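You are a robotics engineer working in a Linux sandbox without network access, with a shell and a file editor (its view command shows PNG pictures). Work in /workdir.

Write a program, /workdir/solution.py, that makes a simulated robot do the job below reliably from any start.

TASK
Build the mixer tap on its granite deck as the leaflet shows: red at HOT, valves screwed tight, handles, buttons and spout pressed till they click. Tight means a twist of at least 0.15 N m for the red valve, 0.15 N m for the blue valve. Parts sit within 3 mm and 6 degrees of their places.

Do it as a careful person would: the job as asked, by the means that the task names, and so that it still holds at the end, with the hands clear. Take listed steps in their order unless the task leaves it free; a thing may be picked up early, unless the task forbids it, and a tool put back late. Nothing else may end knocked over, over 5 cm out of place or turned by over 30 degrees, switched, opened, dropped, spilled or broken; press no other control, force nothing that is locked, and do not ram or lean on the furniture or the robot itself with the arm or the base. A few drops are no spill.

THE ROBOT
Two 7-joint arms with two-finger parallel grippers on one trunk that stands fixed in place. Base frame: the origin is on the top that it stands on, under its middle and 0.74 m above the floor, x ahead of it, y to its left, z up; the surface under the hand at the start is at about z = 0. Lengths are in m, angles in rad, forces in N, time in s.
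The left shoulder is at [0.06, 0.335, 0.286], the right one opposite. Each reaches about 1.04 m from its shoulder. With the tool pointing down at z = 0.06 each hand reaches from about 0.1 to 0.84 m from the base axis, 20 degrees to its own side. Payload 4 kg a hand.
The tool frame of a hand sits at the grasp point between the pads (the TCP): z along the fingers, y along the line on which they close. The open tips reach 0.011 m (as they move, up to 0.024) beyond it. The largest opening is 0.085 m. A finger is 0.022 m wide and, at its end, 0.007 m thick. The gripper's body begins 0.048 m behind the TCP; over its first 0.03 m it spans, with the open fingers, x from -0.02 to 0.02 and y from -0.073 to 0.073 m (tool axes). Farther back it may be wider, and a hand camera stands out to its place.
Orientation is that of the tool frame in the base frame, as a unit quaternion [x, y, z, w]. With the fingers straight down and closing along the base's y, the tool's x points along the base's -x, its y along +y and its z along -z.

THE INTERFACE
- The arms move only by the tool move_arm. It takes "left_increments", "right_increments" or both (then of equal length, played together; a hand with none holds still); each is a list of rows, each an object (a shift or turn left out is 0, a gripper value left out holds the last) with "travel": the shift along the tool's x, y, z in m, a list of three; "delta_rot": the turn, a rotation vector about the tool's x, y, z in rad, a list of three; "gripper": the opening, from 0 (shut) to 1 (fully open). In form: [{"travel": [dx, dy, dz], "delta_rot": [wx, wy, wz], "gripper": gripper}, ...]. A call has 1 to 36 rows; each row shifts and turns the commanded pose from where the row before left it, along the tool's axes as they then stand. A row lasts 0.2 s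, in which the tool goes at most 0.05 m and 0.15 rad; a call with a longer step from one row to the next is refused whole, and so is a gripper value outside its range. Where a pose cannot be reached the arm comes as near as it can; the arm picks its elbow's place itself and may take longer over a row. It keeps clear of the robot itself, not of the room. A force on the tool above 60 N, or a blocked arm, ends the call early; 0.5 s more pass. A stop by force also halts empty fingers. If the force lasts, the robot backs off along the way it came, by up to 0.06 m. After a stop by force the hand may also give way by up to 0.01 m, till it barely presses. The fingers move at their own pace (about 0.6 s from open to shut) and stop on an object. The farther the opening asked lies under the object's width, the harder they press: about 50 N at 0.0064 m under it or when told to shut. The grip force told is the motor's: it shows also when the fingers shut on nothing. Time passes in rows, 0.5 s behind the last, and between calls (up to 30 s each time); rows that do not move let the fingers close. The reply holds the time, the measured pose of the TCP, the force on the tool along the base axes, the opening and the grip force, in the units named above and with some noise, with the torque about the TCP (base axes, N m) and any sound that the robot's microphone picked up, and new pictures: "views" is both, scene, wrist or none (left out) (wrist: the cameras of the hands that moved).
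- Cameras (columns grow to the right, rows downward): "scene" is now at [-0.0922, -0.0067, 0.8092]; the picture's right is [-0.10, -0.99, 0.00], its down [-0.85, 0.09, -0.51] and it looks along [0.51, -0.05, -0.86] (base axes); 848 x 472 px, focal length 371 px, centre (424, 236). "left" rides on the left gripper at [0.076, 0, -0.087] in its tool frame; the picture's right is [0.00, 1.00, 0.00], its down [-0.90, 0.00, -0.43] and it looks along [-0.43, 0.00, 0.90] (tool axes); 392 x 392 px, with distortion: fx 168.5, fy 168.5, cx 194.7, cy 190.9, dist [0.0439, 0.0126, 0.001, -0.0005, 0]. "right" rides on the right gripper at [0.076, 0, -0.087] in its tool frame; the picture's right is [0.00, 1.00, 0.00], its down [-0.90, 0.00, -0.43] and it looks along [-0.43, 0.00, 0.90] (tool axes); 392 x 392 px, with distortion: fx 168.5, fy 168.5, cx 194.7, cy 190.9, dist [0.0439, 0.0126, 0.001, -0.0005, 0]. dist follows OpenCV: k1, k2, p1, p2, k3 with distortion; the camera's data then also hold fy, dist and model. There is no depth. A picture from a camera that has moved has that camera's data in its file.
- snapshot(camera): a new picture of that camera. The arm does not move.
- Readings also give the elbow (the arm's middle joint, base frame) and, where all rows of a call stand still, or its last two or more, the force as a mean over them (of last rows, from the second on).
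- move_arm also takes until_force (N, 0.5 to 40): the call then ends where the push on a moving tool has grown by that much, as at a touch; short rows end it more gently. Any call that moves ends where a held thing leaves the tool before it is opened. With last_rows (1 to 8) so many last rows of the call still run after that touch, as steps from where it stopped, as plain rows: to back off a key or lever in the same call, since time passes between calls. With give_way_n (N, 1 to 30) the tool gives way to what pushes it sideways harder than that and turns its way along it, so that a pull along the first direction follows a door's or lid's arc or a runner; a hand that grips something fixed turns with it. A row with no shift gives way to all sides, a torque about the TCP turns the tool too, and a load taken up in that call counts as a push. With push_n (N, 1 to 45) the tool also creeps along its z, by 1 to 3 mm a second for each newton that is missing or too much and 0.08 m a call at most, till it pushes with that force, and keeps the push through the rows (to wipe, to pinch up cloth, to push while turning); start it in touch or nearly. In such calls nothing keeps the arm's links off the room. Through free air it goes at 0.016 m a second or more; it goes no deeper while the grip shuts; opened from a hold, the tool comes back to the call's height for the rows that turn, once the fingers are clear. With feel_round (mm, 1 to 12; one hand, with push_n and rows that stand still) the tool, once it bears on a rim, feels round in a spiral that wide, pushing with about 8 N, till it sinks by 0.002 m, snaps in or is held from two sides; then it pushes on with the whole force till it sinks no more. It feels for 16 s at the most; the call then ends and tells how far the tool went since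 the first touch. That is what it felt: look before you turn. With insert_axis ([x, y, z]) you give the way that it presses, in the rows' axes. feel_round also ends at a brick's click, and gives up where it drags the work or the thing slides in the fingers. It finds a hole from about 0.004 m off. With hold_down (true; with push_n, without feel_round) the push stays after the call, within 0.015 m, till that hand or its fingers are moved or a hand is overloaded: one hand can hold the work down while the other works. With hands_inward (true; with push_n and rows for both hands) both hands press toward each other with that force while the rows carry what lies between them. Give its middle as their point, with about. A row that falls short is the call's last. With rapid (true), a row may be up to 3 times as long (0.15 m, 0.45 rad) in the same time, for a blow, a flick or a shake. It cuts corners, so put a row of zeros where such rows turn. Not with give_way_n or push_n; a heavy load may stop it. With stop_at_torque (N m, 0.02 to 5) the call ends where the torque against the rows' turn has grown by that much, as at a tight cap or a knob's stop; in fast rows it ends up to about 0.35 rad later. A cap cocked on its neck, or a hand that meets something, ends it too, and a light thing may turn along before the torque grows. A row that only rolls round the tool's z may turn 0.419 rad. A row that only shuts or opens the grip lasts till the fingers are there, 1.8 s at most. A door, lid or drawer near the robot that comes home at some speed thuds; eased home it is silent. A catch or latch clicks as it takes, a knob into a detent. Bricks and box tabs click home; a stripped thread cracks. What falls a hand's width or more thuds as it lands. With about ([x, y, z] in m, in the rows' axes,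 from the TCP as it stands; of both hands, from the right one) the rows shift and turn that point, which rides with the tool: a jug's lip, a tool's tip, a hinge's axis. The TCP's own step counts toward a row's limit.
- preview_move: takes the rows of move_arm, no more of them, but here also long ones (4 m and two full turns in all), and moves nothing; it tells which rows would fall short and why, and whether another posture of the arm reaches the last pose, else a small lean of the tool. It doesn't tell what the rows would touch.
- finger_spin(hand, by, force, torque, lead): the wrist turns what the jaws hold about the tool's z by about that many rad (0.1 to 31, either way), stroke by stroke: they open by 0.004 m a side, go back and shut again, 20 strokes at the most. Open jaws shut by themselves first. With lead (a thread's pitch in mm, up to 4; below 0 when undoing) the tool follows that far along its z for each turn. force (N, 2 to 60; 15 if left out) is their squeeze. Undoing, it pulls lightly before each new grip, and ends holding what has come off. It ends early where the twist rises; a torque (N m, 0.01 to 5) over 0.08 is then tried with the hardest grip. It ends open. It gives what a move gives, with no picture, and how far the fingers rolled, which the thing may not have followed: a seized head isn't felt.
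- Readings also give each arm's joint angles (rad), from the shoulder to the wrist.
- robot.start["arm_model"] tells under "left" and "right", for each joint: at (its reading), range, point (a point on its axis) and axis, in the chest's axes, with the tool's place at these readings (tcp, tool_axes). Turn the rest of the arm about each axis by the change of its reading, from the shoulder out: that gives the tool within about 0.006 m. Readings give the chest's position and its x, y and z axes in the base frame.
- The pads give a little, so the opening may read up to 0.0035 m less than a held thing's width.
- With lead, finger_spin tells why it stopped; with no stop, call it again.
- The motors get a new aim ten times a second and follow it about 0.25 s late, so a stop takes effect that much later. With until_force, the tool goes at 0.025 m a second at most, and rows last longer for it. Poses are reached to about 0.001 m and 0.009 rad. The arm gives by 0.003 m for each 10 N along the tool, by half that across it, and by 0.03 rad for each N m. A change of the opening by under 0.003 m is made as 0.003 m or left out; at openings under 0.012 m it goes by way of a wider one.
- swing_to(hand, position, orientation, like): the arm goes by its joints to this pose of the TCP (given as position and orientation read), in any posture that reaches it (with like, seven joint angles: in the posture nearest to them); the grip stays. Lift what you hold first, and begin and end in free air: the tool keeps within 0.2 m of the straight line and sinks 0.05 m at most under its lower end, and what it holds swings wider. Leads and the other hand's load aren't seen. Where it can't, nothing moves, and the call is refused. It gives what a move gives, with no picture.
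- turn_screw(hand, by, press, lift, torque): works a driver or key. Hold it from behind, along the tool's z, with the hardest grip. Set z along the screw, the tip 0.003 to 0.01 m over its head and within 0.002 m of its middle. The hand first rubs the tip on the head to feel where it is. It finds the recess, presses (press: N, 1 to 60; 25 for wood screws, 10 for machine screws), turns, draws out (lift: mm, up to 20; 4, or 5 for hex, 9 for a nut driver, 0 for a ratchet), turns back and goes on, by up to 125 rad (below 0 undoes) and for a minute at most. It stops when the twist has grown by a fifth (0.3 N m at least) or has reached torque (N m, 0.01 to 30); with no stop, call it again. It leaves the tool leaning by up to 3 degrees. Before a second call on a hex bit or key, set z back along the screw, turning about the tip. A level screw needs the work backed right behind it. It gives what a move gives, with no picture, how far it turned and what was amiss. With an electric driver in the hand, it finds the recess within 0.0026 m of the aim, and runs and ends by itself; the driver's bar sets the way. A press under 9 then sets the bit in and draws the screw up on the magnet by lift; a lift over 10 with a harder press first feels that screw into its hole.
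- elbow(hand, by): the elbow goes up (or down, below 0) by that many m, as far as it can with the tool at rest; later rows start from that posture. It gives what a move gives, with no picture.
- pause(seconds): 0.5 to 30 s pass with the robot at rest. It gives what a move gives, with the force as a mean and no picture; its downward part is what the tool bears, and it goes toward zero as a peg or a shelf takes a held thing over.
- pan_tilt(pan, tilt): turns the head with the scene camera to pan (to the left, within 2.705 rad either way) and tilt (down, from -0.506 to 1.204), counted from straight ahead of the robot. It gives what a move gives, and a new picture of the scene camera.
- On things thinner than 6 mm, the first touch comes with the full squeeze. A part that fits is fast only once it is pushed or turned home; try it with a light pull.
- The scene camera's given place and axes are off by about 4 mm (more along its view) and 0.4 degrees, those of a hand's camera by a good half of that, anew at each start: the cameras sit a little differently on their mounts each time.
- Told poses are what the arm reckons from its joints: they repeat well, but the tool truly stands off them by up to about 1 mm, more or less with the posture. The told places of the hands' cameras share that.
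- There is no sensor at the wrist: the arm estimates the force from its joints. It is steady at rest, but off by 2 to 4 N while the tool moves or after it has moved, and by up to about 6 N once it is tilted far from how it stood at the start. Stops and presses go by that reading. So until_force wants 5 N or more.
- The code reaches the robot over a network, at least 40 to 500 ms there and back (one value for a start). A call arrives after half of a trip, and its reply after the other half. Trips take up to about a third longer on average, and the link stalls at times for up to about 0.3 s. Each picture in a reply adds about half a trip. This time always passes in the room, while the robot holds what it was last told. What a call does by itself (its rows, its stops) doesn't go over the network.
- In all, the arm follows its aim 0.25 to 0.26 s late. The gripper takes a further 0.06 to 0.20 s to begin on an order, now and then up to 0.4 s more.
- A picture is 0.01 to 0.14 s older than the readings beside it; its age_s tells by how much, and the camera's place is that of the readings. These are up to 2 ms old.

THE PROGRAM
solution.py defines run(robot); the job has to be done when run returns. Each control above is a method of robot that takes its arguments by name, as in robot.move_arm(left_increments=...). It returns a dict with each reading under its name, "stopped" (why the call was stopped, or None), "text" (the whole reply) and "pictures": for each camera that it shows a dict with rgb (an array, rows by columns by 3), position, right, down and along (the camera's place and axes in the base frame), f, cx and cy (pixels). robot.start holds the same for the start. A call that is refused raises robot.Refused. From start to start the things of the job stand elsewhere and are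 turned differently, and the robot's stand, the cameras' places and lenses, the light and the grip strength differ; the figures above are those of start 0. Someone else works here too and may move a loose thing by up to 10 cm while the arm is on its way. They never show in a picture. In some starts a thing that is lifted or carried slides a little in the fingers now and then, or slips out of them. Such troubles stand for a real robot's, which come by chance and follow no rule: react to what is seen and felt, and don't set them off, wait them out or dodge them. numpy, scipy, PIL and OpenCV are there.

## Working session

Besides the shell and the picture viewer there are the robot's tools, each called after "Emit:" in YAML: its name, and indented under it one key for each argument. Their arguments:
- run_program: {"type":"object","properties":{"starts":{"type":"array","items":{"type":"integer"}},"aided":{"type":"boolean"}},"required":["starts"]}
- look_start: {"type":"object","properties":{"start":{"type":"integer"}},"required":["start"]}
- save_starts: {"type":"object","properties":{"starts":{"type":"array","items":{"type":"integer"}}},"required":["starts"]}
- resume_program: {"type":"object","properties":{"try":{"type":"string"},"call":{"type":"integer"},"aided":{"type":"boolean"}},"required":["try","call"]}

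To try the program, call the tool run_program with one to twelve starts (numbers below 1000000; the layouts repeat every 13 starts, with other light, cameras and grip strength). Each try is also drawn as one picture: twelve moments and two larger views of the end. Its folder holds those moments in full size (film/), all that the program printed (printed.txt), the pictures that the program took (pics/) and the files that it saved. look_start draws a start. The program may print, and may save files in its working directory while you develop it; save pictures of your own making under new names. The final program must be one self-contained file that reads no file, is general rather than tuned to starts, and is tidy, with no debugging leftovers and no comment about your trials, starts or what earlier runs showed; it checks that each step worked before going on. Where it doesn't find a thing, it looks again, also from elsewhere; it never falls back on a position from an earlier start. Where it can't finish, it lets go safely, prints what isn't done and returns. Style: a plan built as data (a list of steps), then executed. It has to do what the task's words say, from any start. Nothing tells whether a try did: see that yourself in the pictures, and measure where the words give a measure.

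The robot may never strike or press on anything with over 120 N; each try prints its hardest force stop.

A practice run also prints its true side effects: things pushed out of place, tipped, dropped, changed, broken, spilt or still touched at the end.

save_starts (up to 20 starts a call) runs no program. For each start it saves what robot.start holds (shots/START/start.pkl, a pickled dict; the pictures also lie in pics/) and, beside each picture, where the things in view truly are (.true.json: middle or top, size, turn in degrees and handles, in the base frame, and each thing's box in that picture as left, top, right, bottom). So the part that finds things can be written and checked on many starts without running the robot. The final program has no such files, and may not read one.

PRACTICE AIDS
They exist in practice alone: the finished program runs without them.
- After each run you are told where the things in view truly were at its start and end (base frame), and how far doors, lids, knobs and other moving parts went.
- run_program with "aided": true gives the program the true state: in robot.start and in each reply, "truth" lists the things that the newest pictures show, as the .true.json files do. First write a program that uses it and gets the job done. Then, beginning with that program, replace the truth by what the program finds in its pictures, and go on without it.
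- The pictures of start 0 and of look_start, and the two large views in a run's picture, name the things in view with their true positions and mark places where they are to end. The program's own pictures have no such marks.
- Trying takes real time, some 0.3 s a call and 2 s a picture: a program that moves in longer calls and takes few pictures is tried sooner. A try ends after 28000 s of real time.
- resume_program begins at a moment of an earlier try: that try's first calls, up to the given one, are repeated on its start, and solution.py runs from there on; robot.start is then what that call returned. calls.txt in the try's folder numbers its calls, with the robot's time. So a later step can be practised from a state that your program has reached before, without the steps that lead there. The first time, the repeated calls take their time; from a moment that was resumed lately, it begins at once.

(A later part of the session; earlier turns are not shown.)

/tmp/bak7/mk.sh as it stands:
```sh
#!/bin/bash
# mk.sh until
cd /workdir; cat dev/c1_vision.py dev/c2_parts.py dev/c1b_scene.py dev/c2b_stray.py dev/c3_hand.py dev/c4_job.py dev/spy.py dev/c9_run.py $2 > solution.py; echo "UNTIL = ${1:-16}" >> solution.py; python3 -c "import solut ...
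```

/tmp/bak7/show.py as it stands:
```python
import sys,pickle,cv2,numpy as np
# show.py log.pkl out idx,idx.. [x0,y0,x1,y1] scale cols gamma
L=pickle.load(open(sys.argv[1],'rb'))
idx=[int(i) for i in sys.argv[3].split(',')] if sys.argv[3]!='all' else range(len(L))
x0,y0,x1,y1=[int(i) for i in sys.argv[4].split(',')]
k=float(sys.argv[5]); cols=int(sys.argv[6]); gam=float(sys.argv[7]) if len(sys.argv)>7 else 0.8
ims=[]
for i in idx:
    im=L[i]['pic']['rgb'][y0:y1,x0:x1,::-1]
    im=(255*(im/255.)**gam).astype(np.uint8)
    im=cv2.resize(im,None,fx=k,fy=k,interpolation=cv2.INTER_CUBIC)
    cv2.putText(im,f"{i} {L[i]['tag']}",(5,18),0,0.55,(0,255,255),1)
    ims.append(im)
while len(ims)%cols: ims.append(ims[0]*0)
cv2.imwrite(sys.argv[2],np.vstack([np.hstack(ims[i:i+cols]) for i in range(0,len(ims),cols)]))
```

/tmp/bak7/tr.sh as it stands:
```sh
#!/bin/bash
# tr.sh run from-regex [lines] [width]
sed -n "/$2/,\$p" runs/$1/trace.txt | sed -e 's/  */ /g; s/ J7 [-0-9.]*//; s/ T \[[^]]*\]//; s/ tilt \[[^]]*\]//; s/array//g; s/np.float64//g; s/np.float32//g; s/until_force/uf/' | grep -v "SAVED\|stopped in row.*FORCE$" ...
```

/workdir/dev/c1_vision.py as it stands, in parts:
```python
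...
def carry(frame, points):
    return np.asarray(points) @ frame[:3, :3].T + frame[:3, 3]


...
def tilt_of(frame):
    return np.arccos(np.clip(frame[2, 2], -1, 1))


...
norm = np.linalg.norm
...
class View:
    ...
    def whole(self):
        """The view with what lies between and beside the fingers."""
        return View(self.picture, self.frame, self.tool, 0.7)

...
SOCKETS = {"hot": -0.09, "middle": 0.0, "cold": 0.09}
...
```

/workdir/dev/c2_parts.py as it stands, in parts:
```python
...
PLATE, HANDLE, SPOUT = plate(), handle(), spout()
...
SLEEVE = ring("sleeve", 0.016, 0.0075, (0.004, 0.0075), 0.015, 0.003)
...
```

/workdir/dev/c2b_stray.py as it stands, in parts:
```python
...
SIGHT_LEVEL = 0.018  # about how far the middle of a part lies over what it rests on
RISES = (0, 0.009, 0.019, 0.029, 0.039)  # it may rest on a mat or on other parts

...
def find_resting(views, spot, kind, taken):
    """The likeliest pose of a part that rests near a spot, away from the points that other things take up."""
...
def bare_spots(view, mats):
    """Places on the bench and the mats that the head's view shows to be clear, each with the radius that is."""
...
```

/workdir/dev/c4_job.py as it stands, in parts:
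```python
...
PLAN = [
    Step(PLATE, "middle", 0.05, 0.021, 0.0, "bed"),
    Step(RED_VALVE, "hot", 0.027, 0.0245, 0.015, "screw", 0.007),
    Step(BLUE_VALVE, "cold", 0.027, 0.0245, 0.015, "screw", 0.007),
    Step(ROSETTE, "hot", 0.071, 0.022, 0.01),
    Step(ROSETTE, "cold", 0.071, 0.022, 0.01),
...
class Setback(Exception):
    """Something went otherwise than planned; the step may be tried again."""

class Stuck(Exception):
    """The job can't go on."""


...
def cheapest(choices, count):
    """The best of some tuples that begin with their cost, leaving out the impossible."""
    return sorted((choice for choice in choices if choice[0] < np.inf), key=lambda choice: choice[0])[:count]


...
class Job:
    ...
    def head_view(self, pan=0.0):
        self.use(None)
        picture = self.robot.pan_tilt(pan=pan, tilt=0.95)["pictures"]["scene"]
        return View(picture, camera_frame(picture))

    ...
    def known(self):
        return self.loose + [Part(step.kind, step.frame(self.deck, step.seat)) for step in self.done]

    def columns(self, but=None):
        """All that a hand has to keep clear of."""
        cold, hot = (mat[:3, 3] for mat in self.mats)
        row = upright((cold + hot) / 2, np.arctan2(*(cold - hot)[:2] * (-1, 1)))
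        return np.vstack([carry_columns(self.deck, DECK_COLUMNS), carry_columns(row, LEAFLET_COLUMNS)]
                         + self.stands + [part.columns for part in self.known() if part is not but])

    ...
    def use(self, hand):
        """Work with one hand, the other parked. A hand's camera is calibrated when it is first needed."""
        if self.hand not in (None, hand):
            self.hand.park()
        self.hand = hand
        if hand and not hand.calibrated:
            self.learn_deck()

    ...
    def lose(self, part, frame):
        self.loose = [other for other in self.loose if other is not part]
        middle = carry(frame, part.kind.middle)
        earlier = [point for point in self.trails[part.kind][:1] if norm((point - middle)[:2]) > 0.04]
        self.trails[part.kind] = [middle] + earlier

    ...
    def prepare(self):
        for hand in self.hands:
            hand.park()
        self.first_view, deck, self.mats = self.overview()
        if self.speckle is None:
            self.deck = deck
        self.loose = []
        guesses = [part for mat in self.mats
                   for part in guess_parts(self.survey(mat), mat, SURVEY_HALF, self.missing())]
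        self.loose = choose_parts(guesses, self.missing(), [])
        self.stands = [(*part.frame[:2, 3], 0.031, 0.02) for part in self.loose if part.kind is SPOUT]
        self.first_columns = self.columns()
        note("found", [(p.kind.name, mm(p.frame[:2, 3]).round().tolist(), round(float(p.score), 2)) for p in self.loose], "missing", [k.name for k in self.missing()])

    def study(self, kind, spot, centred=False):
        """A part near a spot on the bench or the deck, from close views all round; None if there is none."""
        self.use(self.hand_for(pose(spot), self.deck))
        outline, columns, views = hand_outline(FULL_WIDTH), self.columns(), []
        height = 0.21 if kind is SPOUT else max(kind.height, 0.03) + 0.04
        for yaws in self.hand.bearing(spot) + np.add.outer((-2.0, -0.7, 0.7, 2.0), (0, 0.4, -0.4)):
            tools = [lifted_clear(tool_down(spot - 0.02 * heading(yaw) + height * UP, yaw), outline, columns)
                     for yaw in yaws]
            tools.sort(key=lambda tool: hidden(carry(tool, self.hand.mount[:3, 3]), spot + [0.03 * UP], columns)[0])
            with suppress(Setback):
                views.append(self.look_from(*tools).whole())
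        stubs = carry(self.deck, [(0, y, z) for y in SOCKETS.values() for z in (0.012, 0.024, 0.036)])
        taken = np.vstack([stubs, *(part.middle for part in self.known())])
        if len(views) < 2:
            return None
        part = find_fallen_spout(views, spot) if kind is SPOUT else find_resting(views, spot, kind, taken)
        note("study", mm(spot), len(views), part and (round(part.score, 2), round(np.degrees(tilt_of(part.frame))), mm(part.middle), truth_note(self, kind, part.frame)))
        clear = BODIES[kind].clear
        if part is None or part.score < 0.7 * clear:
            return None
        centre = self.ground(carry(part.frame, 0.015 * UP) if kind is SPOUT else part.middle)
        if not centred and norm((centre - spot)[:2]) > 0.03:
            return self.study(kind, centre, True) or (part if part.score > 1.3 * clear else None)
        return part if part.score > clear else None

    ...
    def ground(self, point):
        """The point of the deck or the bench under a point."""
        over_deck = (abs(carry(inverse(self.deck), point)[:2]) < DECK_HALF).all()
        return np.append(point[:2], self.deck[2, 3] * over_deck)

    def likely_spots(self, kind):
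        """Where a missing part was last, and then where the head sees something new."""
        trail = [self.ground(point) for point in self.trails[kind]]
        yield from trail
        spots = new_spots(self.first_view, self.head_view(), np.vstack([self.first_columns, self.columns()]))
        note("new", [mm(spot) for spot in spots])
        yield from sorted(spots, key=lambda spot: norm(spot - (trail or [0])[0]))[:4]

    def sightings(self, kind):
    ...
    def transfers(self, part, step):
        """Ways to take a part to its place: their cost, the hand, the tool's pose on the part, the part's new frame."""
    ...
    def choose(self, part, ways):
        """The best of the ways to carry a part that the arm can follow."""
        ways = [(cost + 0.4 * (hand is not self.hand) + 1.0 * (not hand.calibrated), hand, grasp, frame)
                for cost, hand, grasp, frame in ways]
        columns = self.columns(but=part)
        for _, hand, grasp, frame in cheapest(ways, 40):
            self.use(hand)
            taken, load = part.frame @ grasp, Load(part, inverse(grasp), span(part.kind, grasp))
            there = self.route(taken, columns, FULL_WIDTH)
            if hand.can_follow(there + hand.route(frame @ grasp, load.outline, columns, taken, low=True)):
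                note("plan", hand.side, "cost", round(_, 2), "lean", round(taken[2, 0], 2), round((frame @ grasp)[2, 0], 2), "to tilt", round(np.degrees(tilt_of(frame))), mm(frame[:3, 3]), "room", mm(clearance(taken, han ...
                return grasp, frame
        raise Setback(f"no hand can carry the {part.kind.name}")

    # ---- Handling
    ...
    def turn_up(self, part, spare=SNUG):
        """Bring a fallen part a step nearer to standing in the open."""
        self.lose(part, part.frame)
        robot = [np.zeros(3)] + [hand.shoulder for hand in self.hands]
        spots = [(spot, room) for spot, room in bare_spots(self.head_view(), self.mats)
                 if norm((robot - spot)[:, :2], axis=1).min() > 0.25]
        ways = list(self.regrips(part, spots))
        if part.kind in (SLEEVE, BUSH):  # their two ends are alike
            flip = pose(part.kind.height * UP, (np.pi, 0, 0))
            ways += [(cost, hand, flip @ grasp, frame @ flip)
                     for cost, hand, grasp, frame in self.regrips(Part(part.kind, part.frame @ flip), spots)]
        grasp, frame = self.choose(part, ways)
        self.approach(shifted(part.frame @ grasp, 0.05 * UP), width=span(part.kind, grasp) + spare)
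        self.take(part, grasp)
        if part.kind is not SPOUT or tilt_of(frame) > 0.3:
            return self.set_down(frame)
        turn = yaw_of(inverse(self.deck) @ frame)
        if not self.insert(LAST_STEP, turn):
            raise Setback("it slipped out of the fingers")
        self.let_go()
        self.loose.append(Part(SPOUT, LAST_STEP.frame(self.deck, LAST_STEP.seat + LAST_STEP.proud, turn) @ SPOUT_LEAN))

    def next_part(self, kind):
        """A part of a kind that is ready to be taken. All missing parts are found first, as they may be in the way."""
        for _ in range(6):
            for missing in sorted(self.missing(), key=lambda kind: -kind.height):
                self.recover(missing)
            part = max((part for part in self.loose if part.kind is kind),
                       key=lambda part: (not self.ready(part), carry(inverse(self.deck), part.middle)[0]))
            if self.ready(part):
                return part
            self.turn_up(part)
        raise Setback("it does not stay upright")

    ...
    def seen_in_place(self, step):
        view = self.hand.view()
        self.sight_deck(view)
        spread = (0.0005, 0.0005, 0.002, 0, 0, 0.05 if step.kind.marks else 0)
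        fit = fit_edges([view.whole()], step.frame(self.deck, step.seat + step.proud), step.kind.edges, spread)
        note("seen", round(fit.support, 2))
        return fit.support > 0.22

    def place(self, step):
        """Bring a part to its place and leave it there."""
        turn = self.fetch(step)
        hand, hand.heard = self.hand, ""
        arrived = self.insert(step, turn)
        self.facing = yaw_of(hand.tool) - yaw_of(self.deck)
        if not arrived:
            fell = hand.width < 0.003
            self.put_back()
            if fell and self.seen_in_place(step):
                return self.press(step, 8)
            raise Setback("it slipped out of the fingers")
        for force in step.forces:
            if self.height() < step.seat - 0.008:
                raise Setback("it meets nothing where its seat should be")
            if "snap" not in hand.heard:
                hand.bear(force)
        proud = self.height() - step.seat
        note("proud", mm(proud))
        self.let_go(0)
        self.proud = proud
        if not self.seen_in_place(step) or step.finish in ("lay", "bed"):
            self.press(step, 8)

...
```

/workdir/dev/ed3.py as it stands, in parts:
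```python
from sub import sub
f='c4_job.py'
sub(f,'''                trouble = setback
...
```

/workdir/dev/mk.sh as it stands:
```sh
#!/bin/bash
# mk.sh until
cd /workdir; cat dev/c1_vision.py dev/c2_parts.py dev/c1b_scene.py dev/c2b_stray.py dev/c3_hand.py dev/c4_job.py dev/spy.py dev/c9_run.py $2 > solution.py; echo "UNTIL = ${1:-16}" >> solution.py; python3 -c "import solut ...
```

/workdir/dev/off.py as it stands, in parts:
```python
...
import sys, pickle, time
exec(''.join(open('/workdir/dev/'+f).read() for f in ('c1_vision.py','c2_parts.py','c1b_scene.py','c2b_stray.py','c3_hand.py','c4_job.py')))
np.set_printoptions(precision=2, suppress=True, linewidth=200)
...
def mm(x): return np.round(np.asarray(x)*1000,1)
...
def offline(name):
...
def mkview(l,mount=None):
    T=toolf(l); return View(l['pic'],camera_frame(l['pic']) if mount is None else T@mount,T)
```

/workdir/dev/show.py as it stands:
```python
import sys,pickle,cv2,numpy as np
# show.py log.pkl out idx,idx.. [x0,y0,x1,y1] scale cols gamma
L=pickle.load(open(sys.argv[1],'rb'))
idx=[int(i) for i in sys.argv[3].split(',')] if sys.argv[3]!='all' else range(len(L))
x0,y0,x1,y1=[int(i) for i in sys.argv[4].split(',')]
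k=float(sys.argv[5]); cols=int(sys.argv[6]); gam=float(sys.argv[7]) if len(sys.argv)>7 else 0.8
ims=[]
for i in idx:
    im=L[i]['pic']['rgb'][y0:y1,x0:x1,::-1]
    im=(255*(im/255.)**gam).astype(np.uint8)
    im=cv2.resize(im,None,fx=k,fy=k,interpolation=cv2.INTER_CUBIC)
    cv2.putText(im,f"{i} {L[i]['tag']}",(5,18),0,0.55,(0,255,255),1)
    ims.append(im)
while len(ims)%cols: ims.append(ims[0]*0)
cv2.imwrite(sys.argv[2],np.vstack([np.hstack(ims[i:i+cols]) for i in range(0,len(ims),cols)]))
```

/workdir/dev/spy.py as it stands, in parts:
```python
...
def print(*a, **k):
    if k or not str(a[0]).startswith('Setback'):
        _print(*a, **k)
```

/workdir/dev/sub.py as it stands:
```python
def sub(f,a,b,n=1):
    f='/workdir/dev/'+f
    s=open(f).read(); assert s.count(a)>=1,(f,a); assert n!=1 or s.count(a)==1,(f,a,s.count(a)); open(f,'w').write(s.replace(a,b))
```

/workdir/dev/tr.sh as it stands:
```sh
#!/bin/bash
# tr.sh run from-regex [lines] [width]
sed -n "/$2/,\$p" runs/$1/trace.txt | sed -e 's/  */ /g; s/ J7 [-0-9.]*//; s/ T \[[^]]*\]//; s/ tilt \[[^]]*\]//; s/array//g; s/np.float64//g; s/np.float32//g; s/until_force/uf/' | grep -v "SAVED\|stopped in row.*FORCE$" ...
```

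View /workdir/v/k108a.png

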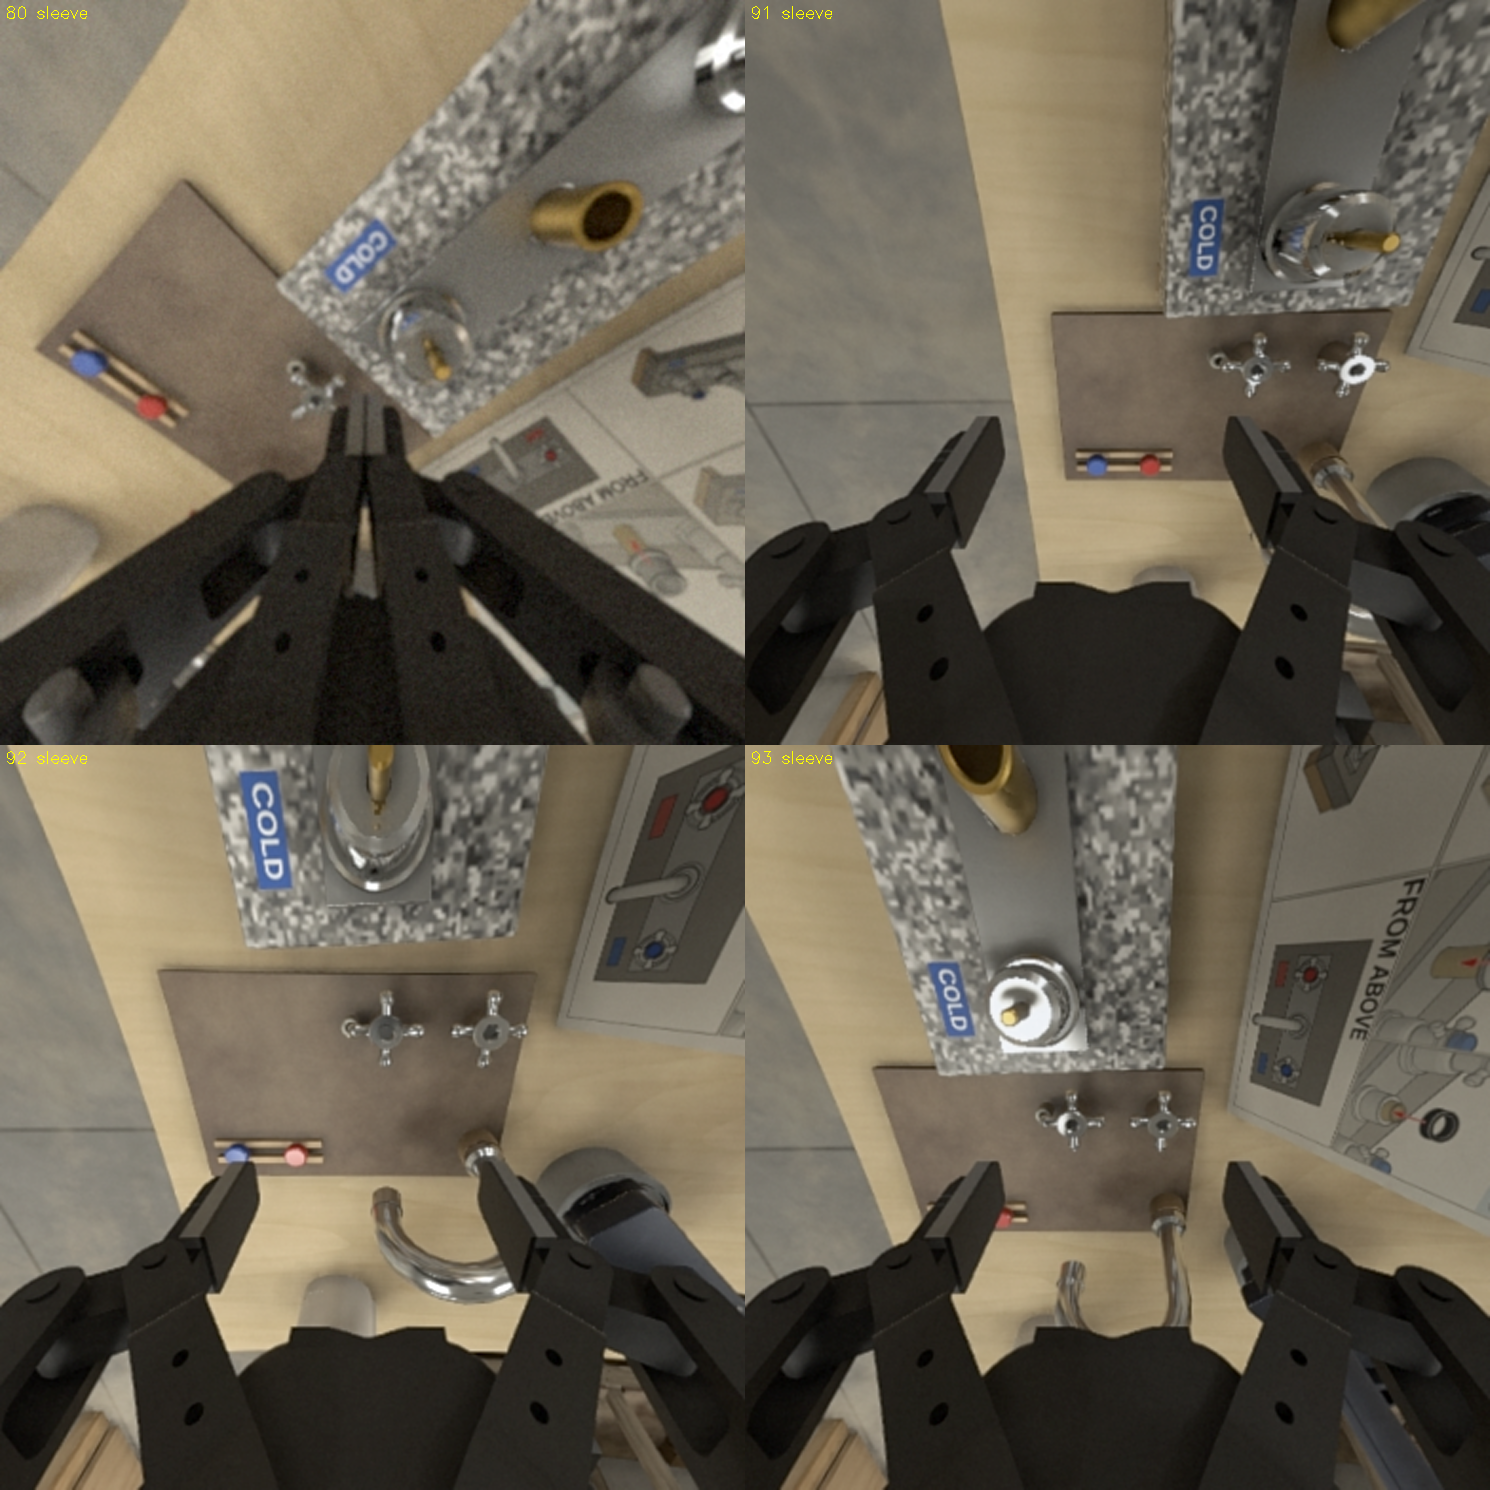

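```bash
cd /workdir; python3 dev/show.py runs/045_start115/log.pkl v/k115a.png 21,22,23 0,0,392,392 1.4 3; grep -A14 "SETBACK Error" runs/045_start108/trace.txt | cut -c1-160; grep -B1 -A3 SAVED runs/045_start115/trace.txt | cut -c1-100 | head; cat dev/c9_run.py; cat dev/x8.py; ls state | tail -30
```

```text
SETBACK Error Traceback (most recent call last):
  File "solution.py", line 2145, in persist
    return action(*arguments)
  File "solution.py", line 2157, in fit
    self.place(step)
    ~~~~~~~~~~^^^^^^
  File "solution.py", line 2049, in place
    turn = self.fetch(step)
  File "solution.py", line 2354, in fetch
    turn = _fetch(self, step)
  File "solution.py", line 1896, in fetch
    part = self.next_part(step.kind)
  File "solution.py", line 1886, in next_part
    self.recover(missing)
    ~~~~~~~~~~~~^^^^^^^^^
found [('cover plate', [693.0, -405.0], 1.19), ('sleeve', [298.0, 66.0], 0.96), ('sleeve', [341.0, 1
SAVED at call 37
===== cover plate (middle)
plan right cost 0.26 lean 0.0 0.0 to tilt 0 [ 484.9 -127.5   72.9] room 16.0
40 81.9 R 13  [85.0] [ 670.9 -467.7  117.9] yaw -136.4 tilt [-5.2  2.2] F [0.4, -1.4, -0.2] T [0.11,


def note(*a):
    SPY.note(*a)


def mm(x):
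    return np.round(np.asarray(x) * 1000, 1)


def show(frame):
    return f"{mm(frame[:3, 3])} r{mm(turn_of(frame))}"


def truth_note(job, kind, frame):
    T = [t for t in SPY.last.get('truth') or [] if t['name'].endswith(kind.name)]
    if not T:
        return ''
    mid = carry(frame, (0.042 if kind is SPOUT else 0, 0, kind.height / 2))
    t = min(T, key=lambda t: norm(np.array(t['centre']) - mid))
    return f"TRUE {mm((np.array(t['centre']) - mid) @ frame[:3, :3])} yaw {round(np.degrees(wrap(np.radians(t['yaw'] - 90) - yaw_of(frame), np.pi / 2)))} tilt {t['tilt']}"


NAMES = {k: v for k, v in globals().items() if isinstance(v, Kind)}
NAMES.update({f'step{i}': s for i, s in enumerate(PLAN)})


class Saver(pickle.Pickler):
    def persistent_id(self, o):
        if isinstance(o, Spy):
            return 'robot'
        if isinstance(o, dict) and 'pictures' in o and 'text' in o:
            return 'reply'
        if isinstance(o, (Kind, Step)):
            return next(k for k, v in NAMES.items() if v is o)
        if isinstance(o, (Job, Hand, Part, Load)) and False:
            return None


def flat(job):
    d = dict(job.__dict__)
    d['hands'] = [dict(h.__dict__) for h in job.hands]
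    d['hand'] = None if job.hand is None else job.hand.side
    d['loose'] = [dict(p.__dict__) for p in job.loose]
    d['first_view'] = (job.first_view.picture, job.first_view.frame)
    return d


def state_key(r):
    return np.array(list(r['left_position']) + list(r['right_position']) + [r['t'] * 1e-3])


def save_state(job):
    os.makedirs('/workdir/state', exist_ok=True)
    name = f'/workdir/state/{os.path.basename(os.getcwd())}_{SPY.n}'
    np.save(name + '.npy', state_key(SPY.last))
    with open(name + '.pkl', 'wb') as f:
        Saver(f).dump((SPY.n, flat(job)))
    note('SAVED at call', SPY.n)


def load_state(robot):
    key = state_key(robot.start)
    name = min(glob.glob('/workdir/state/*.npy'), key=lambda f: norm(np.load(f) - key))
    name = f'/workdir/state/{STATE}.npy' if 'STATE' in globals() else name
    u = pickle.Unpickler(open(name[:-4] + '.pkl', 'rb'))
    u.persistent_load = lambda k: robot if k == 'robot' else robot.start if k == 'reply' else NAMES[k]
    robot.n, d = u.load()
    print('resumed', name, norm(np.load(name) - key))
    job = Job.__new__(Job)
    job.__dict__.update(Job(robot).__dict__ if robot.start.get('pictures', {}).keys() >= {'left', 'right'} else {})
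    job.stands = [(*p['frame'][:2, 3], 0.031, 0.02) for p in d['loose'] if p['kind'] is SPOUT]
    job.mistaken = []
    job.__dict__.update(d)
    job.hands = []
    for h in d['hands']:
        hand = Hand.__new__(Hand)
        hand.__dict__.update(h)
        hand.read(robot.start)
        job.hands.append(hand)
    job.hand = next((h for h in job.hands if h.side == d['hand']), None)
    job.loose = [Part(**p) for p in d['loose']]
    job.first_view = View(*d['first_view'])
    return job


def run(robot):
    global SPY
    robot = SPY = Spy(robot)
    try:
        if robot.start['t'] > 0:
            job = load_state(robot)
        else:
            job = Job(robot)
            job.persist('prepare', job.prepare)
        if 'experiment' in globals():
            return experiment(job)
        for step in PLAN[len(job.done):UNTIL]:
            save_state(job)
            robot.tag = step.kind.name
            note('=====', step)
            job.carry_out(step)
        save_state(job)
    except Exception:
        note(traceback.format_exc())
        print(traceback.format_exc()[-300:])
    finally:
        job.withdraw()
        robot.dump()


STATE = '040_start90_328'


def experiment(job):
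    step = PLAN[len(job.done)]
    job.lose(next(p for p in job.loose if p.kind is SHROUD), step.frame(job.deck, 0.04))
    job.hand = job.hands[1]
    job.hand.aim = job.hand.tool
    job.facing = yaw_of(job.hand.tool) - yaw_of(job.deck)
    job.proud, job.thwarted = 0.022, []
    job.persist(step, job.fit, step)
045_start114_1879.npy
045_start114_1879.pkl
045_start114_228.npy
045_start114_228.pkl
045_start114_285.npy
045_start114_285.pkl
045_start114_306.npy
045_start114_306.pkl
045_start114_329.npy
045_start114_329.pkl
045_start114_350.npy
045_start114_350.pkl
045_start114_371.npy
045_start114_371.pkl
045_start114_392.npy
045_start114_392.pkl
045_start114_414.npy
045_start114_414.pkl
045_start114_429.npy
045_start114_429.pkl
045_start114_443.npy
045_start114_443.pkl
045_start114_458.npy
045_start114_458.pkl
045_start114_492.npy
045_start114_492.pkl
045_start114_59.npy
045_start114_59.pkl
045_start115_37.npy
045_start115_37.pkl
```

View /workdir/v/k115a.png

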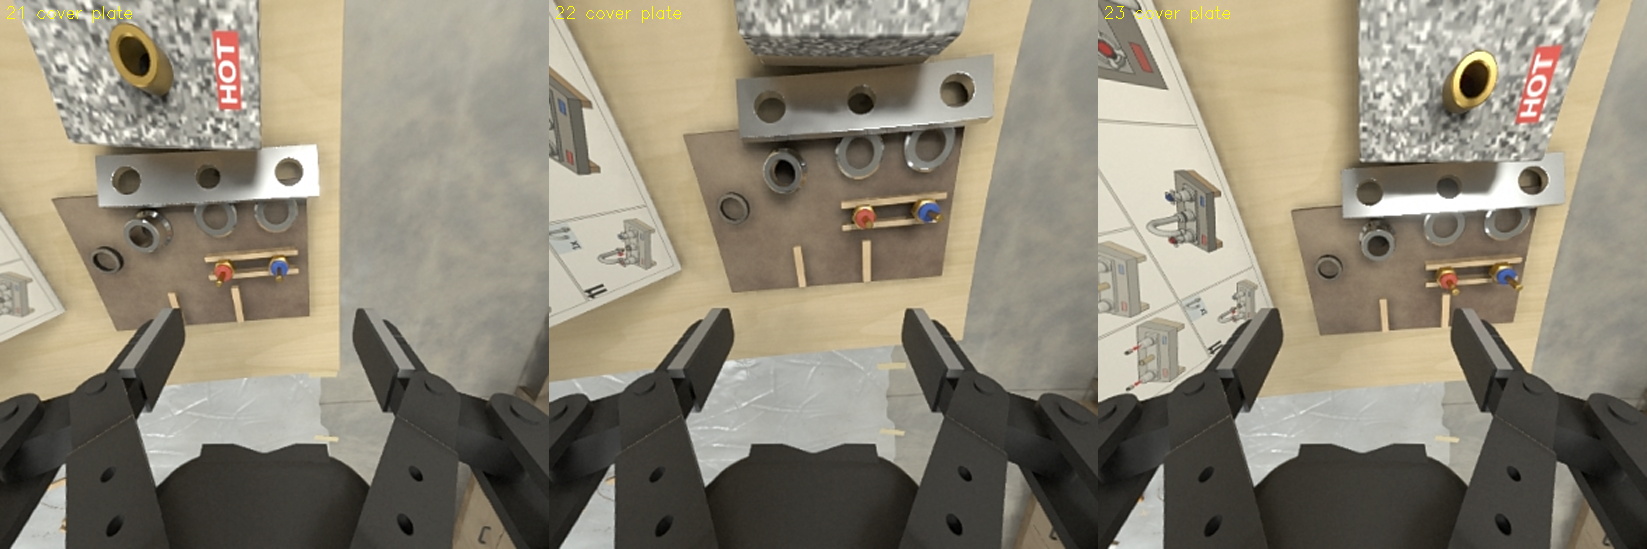

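```bash
cd /workdir/dev; mkdir -p bak11; cp c*.py bak11/; cat > ed4.py <<'E'
from sub import sub
sub('c2b_stray.py', "RISES = (0, 0.009, 0.019, 0.029, 0.039)", "RISES = (0, 0.009, 0.019, 0.029, 0.039, 0.049)")
sub('c4_job.py', '''class Stuck(Exception):''', '''class Crowded(Setback):
    """No hand can get at a part."""

    def __init__(self, part):
        super().__init__(f"no hand can carry the {part.kind.name}")
        self.part = part


class Stuck(Exception):''')
sub('c4_job.py', '''        raise Setback(f"no hand can carry the {part.kind.name}")
''', '''        raise Crowded(part)
''')
sub('c4_job.py', '''        """Where a missing part was last, and then where the head sees something new."""''',
 '''        """Where a missing part was last, where the head sees something new, and the parts that may hide it."""''')
sub('c4_job.py', '''        yield from sorted(spots, key=lambda spot: norm(spot - (trail or [0])[0]))[:4]
''', '''        for group, count in ((spots, 4), ([self.ground(part.middle) for part in self.loose], 2)):
            yield from sorted(group, key=lambda spot: norm(spot - (trail or [0])[0]))[:count]
''')
sub('c4_job.py', '''        """A part near a spot on the bench or the deck, from close views all round; None if there is none."""
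''', '''        """A part near a spot on the bench or the deck, from close views all round; None if there is none."""
        if self.from_robot(spot) < 0.1:
            return None
''')
sub('c4_job.py', '''    def columns(self, but=None):''', '''    def from_robot(self, spot):
        """How far a spot on the bench is from the foot of the trunk or of an arm."""
        return min(norm((spot - foot)[:2]) for foot in [0] + [hand.shoulder for hand in self.hands])

    def columns(self, but=None):''')
sub('c4_job.py', '''        robot = [np.zeros(3)] + [hand.shoulder for hand in self.hands]
        spots = [(spot, room) for spot, room in bare_spots(self.head_view(), self.mats)
                 if norm((robot - spot)[:, :2], axis=1).min() > 0.25]
''', '''        spots = [(spot, room) for spot, room in bare_spots(self.head_view(), self.mats) if self.from_robot(spot) > 0.25]
''')
sub('c4_job.py', '''    def next_part(self, kind):''', '''    def make_room(self, part):
        """Move away what stands nearest to a part that no hand can get at, and look for that part anew."""
        self.lose(part, part.frame)
        self.mistaken.append(part.middle)
        others = [(norm(other.middle - part.middle), other) for other in self.loose if other.kind not in (PLATE, SPOUT)]
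        for apart, other in cheapest(others, 1):
            if apart < 0.07:
                self.loose.append(part)
                self.turn_up(other)
                self.lose(part, part.frame)

    def next_part(self, kind):''')
sub('c4_job.py', '''        part = self.next_part(step.kind)
        if step.kind is SPOUT:
            for hand in self.hands:
                if not hand.calibrated:
                    self.use(hand)
        grasp, frame = self.choose(part, self.transfers(part, step))
''', '''        for hand in self.hands:
            if step.kind is SPOUT and not hand.calibrated:
                self.use(hand)
        try:
            part = self.next_part(step.kind)
            grasp, frame = self.choose(part, self.transfers(part, step))
        except Crowded as crowded:
            self.make_room(crowded.part)
            raise
''')
sub('c4_job.py', '''    def place(self, step):''', '''    def rests_beside(self, step):
        """Whether a fallen sleeve rests on its shroud beside the stem, where it would feel as high as in its place."""
        hand = self.hand
        part = step.kind is SLEEVE and self.study(SLEEVE, step.frame(self.deck, 0)[:3, 3])
        self.use(hand)
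        return bool(part)

    def place(self, step):''')
sub('c4_job.py', '''            if fell and self.seen_in_place(step):''', '''            if fell and self.seen_in_place(step) and not self.rests_beside(step):''')
E
python3 ed4.py; cd ..; grep -B1 "===== sleeve\|===== cross" runs/045_start113/trace.txt runs/045_start108/trace.txt | grep -v "^--" | cut -c1-90; grep -A32 "SETBACK Error" runs/045_start108/trace.txt | tail -18| cut -c1-160
```

```text
runs/045_start113/trace.txt-SAVED at call 337
runs/045_start113/trace.txt:===== sleeve (hot)
runs/045_start113/trace.txt-SAVED at call 358
runs/045_start113/trace.txt:===== sleeve (cold)
runs/045_start113/trace.txt-SAVED at call 378
runs/045_start113/trace.txt:===== cross handle (hot)
runs/045_start113/trace.txt-SAVED at call 400
runs/045_start113/trace.txt:===== cross handle (cold)
runs/045_start108/trace.txt-SAVED at call 283
runs/045_start108/trace.txt:===== sleeve (hot)
runs/045_start108/trace.txt-SAVED at call 333
runs/045_start108/trace.txt:===== sleeve (cold)
  File "solution.py", line 1688, in recover
    part = self.search(kind)
  File "solution.py", line 1677, in search
    for part in filter(None, self.sightings(kind)):
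                ~~~~~~^^^^^^^^^^^^^^^^^^^^^^^^^^^^
  File "solution.py", line 1672, in sightings
    yield self.search_area(kind, area)
          ~~~~~~~~~~~~~~~~^^^^^^^^^^^^
  File "solution.py", line 1633, in search_area
    views = self.survey(area)
  File "solution.py", line 1576, in survey
    self.use(self.hand_for(area, self.deck))
    ~~~~~~~~^^^^^^^^^^^^^^^^^^^^^^^^^^^^^^^^
  File "solution.py", line 1471, in use
    self.hand.park()
    ~~~~~~~~~~~~~~^^
  File "solution.py", line 1245, in park
    self.control("swing_to", position=rest[:3, 3].tolist(),
```

```bash
cd /workdir; grep -A44 "SETBACK Error" runs/045_start108/trace.txt | tail -12| cut -c1-260; grep -B3 "SETBACK Error" runs/045_start108/trace.txt | cut -c1-200; dev/mk.sh 10 dev/x7.py
```

```text
    ~~~~~~~~~~~~^^^^^^^^^^^^^^^^^^^^^^^^^^^^^^^^^^^^^^^^^^^
                 orientation=Rotation.from_matrix(rest[:3, :3]).as_quat().tolist(), like=PARK_POSTURE)
                 ^^^^^^^^^^^^^^^^^^^^^^^^^^^^^^^^^^^^^^^^^^^^^^^^^^^^^^^^^^^^^^^^^^^^^^^^^^^^^^^^^^^^^
  File "solution.py", line 1115, in control
    self.read(getattr(self.robot, name)(hand=self.side, **arguments))
              ~~~~~~~~~~~~~~~~~~~~~~~~~^^^^^^^^^^^^^^^^^^^^^^^^^^^^^
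  File "solution.py", line 2203, in call
    r = f(**kw)
    return self._answer()
           ~~~~~~~~~~~~^^
preview left hand would fall short: row 1, 2 (row 1: the arm would meet the robot's body; short by 0.079 m and 0.035 rad; another posture of the arm reaches t
657 1064.3 L 7   [-156.9  -66.8  327.3] yaw 173.9 tilt [-0.2 -4. ] F [1.6, -0.9, 0.8] T [0.2, 0.27, -0.14] w 0.0852 0.1 J7 -2.6  
      >> left hand out of reach, approached as far as the arm can: row 6 (row 6: the arm would meet the robot's body; short by 0.008 m and 0.0 rad)
SETBACK Error Traceback (most recent call last):
```

Emit:
resume_program:
  try: "045_start113"
  call: 358
  aided: true

```text
start 113: the program ran to its end; ended at 878 s after 52 calls; force stops 0; side effects: none; picture: runs/046_start113/film.png
truly, at the start (base frame, m): granite tap deck middle [0.452, -0.141, 0.062], turned 128.0 degrees; cover plate middle [0.722, -0.363, 0.022], turned -133.0 degrees; flat rosette middle [0.701, -0.191, 0.014], turned 137.0 degrees; bell shroud middle [0.387, 0.129, 0.024], turned 135.0 degrees; spline sleeve middle [0.339, 0.177, 0.017], turned 135.0 degrees; flat rosette middle [0.651, -0.247, 0.014], turned 137.0 degrees; bell shroud middle [0.338, 0.079, 0.024], turned 135.0 degrees; spline sleeve middle [0.297, 0.134, 0.017], turned 135.0 degrees; tall spout collar middle [0.603, -0.315, 0.024], turned 137.0 degrees; spout bush middle [0.582, -0.39, 0.014], turned 137.0 degrees; red valve middle [0.701, -0.289, 0.04], turned 137.0 degrees; cross handle middle [0.279, 0.032, 0.026], turned 135.0 degrees; red button middle [0.251, 0.18, 0.018], turned 135.0 degrees; blue valve middle [0.749, -0.238, 0.04], turned 137.0 degrees; cross handle middle [0.223, -0.025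, 0.026], turned 135.0 degrees; blue button middle [0.291, 0.221, 0.018], turned 135.0 degrees
truly, at the end (base frame, m): granite tap deck middle [0.452, -0.141, 0.062], turned 128.0 degrees; cover plate middle [0.453, -0.141, 0.078], turned 128.0 degrees; flat rosette middle [0.507, -0.212, 0.088], turned 67.0 degrees; bell shroud middle [0.507, -0.212, 0.108], turned 37.0 degrees; spline sleeve middle [0.507, -0.212, 0.131], turned 10.0 degrees; flat rosette middle [0.397, -0.07, 0.088], turned -142.0 degrees; bell shroud middle [0.397, -0.069, 0.108], turned -172.0 degrees; spline sleeve middle [0.393, -0.06, 0.131], turned -179.0 degrees; tall spout collar middle [0.603, -0.315, 0.024], turned 137.0 degrees; spout bush middle [0.582, -0.39, 0.014], turned 138.0 degrees; red valve middle [0.507, -0.212, 0.116], turned -167.0 degrees; cross handle middle [0.507, -0.212, 0.14], turned 37.0 degrees; red button middle [0.251, 0.18, 0.018], turned 135.0 degrees; blue valve middle [0.397, -0.07, 0.116], turned -143.0 degrees; cross handle middle [0.223, -0.025, 0.026], turned 135.0 degrees; blue button middle [0.291, 0.221, 0.018], turned 135.0 degrees
resumed /workdir/state/045_start113_358.npy 0.0004898979485566497
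```

```bash
cd /workdir; dev/tr.sh 046_start113 "===== sleeve .cold" 40 150
```

```text
===== sleeve (cold)
plan right cost 0.21 lean 0.0 0.0 to tilt 0 [397.5 -69.5 123.8] room 19.0
361 796.2 R 19 [85.0] [311.9 69.1 109.6] yaw -105.1 F [-1.2, -2.0, -0.2] w 0.0853 0.0 pic0 
A [-1. 0.6 -0. ] r[-0. -0. 0.] 0.93
362 798.3 R 4 [31.0] [297.9 134. 60.4] yaw -105.1 F [-0.4, -0.1, -0.8] w 0.0307 0.0 pic1 
B [-0.2 0. 0. ] r[-0. 0. 0.] 0.86 AB [-0.1 0. 0.1] r[-0. -0. 0.] 0.86
truth TRUE [-0. -0. -0.1] yaw 0 tilt 0
363 799.7 R 4 {'uf': 10} [296.7 134.2 42. ] yaw -105.2 F [-0.2, -0.9, 0.6] w 0.0307 0.0 
364 800.5 R 1 [297.7 134.4 37.6] yaw -105.2 F [-1.8, -0.6, 2.1] w 0.0307 0.0 
365 801.8 R 1 [0.0] [297.7 134.4 37.9] yaw -105.2 F [-1.6, -0.8, 2.3] w 0.0145 50.0 
366 802.8 R 2 [297.3 134.3 67.6] yaw -105.2 F [-1.1, -0.1, 1.7] w 0.0145 49.9 
367 805.8 R 12 [21.0] [398.4 -69.2 183.1] yaw -82.5 F [-1.0, -0.3, 0.4] w 0.0212 0.1 
368 806.8 R 1 [0.0] [398.5 -69. 183.1] yaw -82.5 F [-0.9, -0.1, 0.6] w 0.0 38.1 
dropped 10
369 807.6 R 1 [398.5 -69. 183.2] yaw -82.5 F [-0.9, -0.1, 0.4] w 0.0 38.7 pic2 
370 808.9 R 1 [31.0] [398.5 -69. 183.1] yaw -82.5 F [-1.0, -0.1, 0.5] w 0.0307 0.0 
371 810.5 R 5 [397.9 -68.3 232.8] yaw -82.5 F [-0.8, -0.7, 0.7] w 0.0307 0.0 pic3 
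deck [-0.7 -0.1 -0.1] r[ 0. 0. -0.2]
seen 0.31
373 816.3 R 24 [85.0] [401.3 -89.8 143. ] yaw 103.6 F [-0.4, 1.0, -1.2] w 0.0853 0.1 pic4 
375 819.3 R 11 [85.0] [417.3 -70.2 143.3] yaw 178.2 F [-2.8, -0.5, 0.1] w 0.0853 0.1 pic5 
377 822.5 R 12 [85.0] [401.1 -50.4 143.1] yaw -101.4 F [-0.2, -2.0, 1.5] w 0.0853 0.0 pic6 
379 825.5 R 11 [85.0] [379.5 -60.3 143. ] yaw -27.0 F [-1.1, -0.5, 0.4] w 0.0853 0.1 pic7 
study [397. -69.9 73.8] 4 ((0.25), 92, ([392.8, -60.2, 130.6]), 'TRUE [-0.4 -0.1 0.3] yaw 19 tilt 0')
380 829.8 R 9 [11.0] [396.9 -69.3 192. ] yaw -82.8 F [-0.3, -1.8, -1.2] w 0.0107 0.1 
381 830.9 R 2 {'uf': 12} [396.9 -69.4 181.6] yaw -82.6 F [0.2, -1.7, -0.3] w 0.0107 0.0 
382 831.7 R 1 [11.0] [396.9 -69.6 181.6] yaw -82.6 F [0.1, -1.6, -0.9] w 0.0107 0.1 
383 833.9 R 7 {'uf': 6} [397.5 -69.8 163.2] yaw -82.7 F [-2.7, -0.1, 0.7] w 0.0107 0.0 
touched 48.0
384 835.3 R 5 {'uf': 8} [397.7 -69.6 163.2] yaw -82.7 F [-2.0, 0.0, 1.5] w 0.0107 0.1 
pressed -2.0
385 836.1 R 1 [11.0] [395.8 -70. 182.3] yaw -82.1 F [-0.3, 0.4, -1.8] w 0.0107 0.1 
386 837.0 R 1 [396.5 -70.5 192.2] yaw -82.2 F [-1.6, 0.6, 0.2] w 0.0107 0.0 
===== cross handle (hot)
plan right cost 0.24 lean 0.0 0.0 to tilt 0 [ 506.5 -212.8 123.8] room 17.1
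389 839.4 R 7 [85.0] [308.8 -28.8 108.5] yaw -90.0 F [-1.1, 0.4, -2.3] w 0.0853 0.0 pic8 
A [-0.1 -0.7 -0. ] r[-0. -0. 16.3] 0.58
390 840.7 R 3 [52.5] [279.8 31.9 75.9] yaw -89.2 F [-0.2, -0.4, 1.1] w 0.0525 0.1 pic9 
B [-0.3 0.6 -0. ] r[-0. -0. -0.2] 0.53 AB [-0.1 0.1 -0.2] r[-0. -0. -2.6] 0.53
truth TRUE [-0.2 0.9 0.4] yaw -1 tilt 0
```

```bash
cd /workdir; python3 dev/show.py runs/046_start113/log.pkl v/k113b.png 4,5,6,7 116,120,276,280 2.5 4; cat dev/t_79.py | head -40; cat dev/lib.py | head -40
```

```text
from off import *
import glob
def test(run,sets):
    name=sorted(glob.glob(f'/workdir/state/{run}_*.pkl'))[0].split('/')[-1][:-4]
    job = offline(name)
    L=pickle.load(open(f'/workdir/runs/{run}/log.pkl','rb'))
    mounts={h.side:h.mount for h in job.hands}
    for idx in sets:
        views=[mkview(L[i],mounts[L[i]['cam']]) for i in idx]
        T=[t for i in idx for t in L[i]['read']['truth'] if 'plate' in t['name']]
        c=np.mean([v.eye for v in views],0)
        t=time.time()
        for vs in (views,[v.whole() for v in views]):
            part=find_slanted_plate(vs,upright(c,yaw_of(job.deck)))
            print(run,idx,T and T[0]['centre'],part and (mm(part.middle),round(part.score,2)),round(time.time()-t))
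note=lambda *a:None
test('034_start79',[(21,22,23),(24,25,26),(33,34,35),(36,37,38)])
test('032_start70',[(30,31,32)])
import sys,time,pickle,glob
exec(''.join(open('/workdir/dev/'+f).read() for f in ('c1_vision.py','c2_parts.py','c1b_scene.py','c2b_stray.py')))
np.set_printoptions(precision=1,suppress=True,linewidth=200)
def toolf(l):
    h=l['cam']; return pose(l['read'][h+'_position'],Rotation.from_quat(l['read'][h+'_orientation']).as_rotvec())
def mkview(l,mount=None):
    T=toolf(l); return View(l['pic'],camera_frame(l['pic']) if mount is None else T@mount,T)
def mm(x): return np.round(np.asarray(x)*1000,1)
```

View /workdir/v/k113b.png

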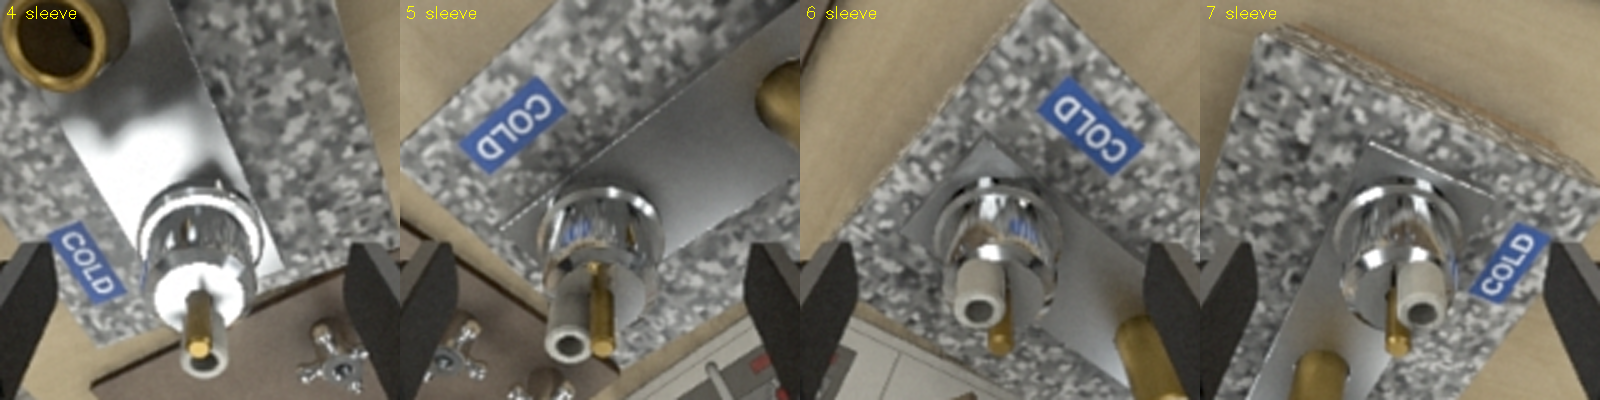

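```bash
cd /workdir/dev; cat > ed5.py <<'E'
from sub import sub
sub('c2b_stray.py', "RISES = (0, 0.009, 0.019, 0.029, 0.039, 0.049)", "RISES = (0, 0.009, 0.019, 0.029, 0.039)")
sub('c4_job.py', '''        part = step.kind is SLEEVE and self.study(SLEEVE, step.frame(self.deck, 0)[:3, 3])
        self.use(hand)
        return bool(part)
''', '''        part = step.kind is SLEEVE and self.study(SLEEVE, step.frame(self.deck, step.seat)[:3, 3])
        self.use(hand)
        if part:
            self.loose.append(part)
        return bool(part)
''')
E
python3 ed5.py; cat off.py; cat > t_113.py <<'E'
from off import *
job = offline('045_start113_358')
L=pickle.load(open('/workdir/runs/046_start113/log.pkl','rb'))
mounts={h.side:h.mount for h in job.hands}
views=[mkview(L[i],mounts[L[i]['cam']]).whole() for i in (4,5,6,7)]
stubs = carry(job.deck, [(0, y, z) for y in SOCKETS.values() for z in (0.012, 0.024, 0.036)])
taken = np.vstack([stubs, *(part.middle for part in job.known())])
for z in (0,0.02,0.05):
    p=find_resting(views, PLAN[8].frame(job.deck,z)[:3,3], SLEEVE, taken)
    print(z,p.score,mm(p.middle),np.degrees(tilt_of(p.frame)))
E
python3 t_113.py
```

```text
# offline job: from off import *; job = offline('023_start2_59')
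import sys, pickle, time
exec(''.join(open('/workdir/dev/'+f).read() for f in ('c1_vision.py','c2_parts.py','c1b_scene.py','c2b_stray.py','c3_hand.py','c4_job.py')))
np.set_printoptions(precision=2, suppress=True, linewidth=200)
def note(*a): print(*a)
def mm(x): return np.round(np.asarray(x)*1000,1)
def show(frame): return f"{mm(frame[:3, 3])} r{mm(turn_of(frame))}"
def truth_note(*a): return ''
NAMES = {k: v for k, v in globals().items() if isinstance(v, Kind)}
NAMES.update({f'step{i}': s for i, s in enumerate(PLAN)})
def offline(name):
    u = pickle.Unpickler(open(f'/workdir/state/{name}.pkl', 'rb'))
    u.persistent_load = lambda k: None if k in ('robot', 'reply') else NAMES[k]
    n, d = u.load()
    job = Job.__new__(Job); job.thwarted = []; job.mistaken = []; job.stands = []
    job.__dict__.update(d); job.hands = []
    for h in d['hands']:
        hand = Hand.__new__(Hand); hand.__dict__.update(h); job.hands.append(hand)
    job.hand = next((h for h in job.hands if h.side == d['hand']), None)
    job.loose = [Part(**p) for p in d['loose']]
    return job
def toolf(l):
    h=l['cam']; return pose(l['read'][h+'_position'],Rotation.from_quat(l['read'][h+'_orientation']).as_rotvec())
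def mkview(l,mount=None):
    T=toolf(l); return View(l['pic'],camera_frame(l['pic']) if mount is None else T@mount,T)
0 0.33003151584678975 [ 397.2 -102.1   77.4] 94.9262798091738
0.02 0.1764561352065421 [394.  -61.1 142.1] 95.67494593867352
0.05 0.7027810820451019 [392.9 -60.  131.9] 0.0
```

```bash
cd /workdir; dev/mk.sh 9 dev/x7.py
```

```text
(no output)
```

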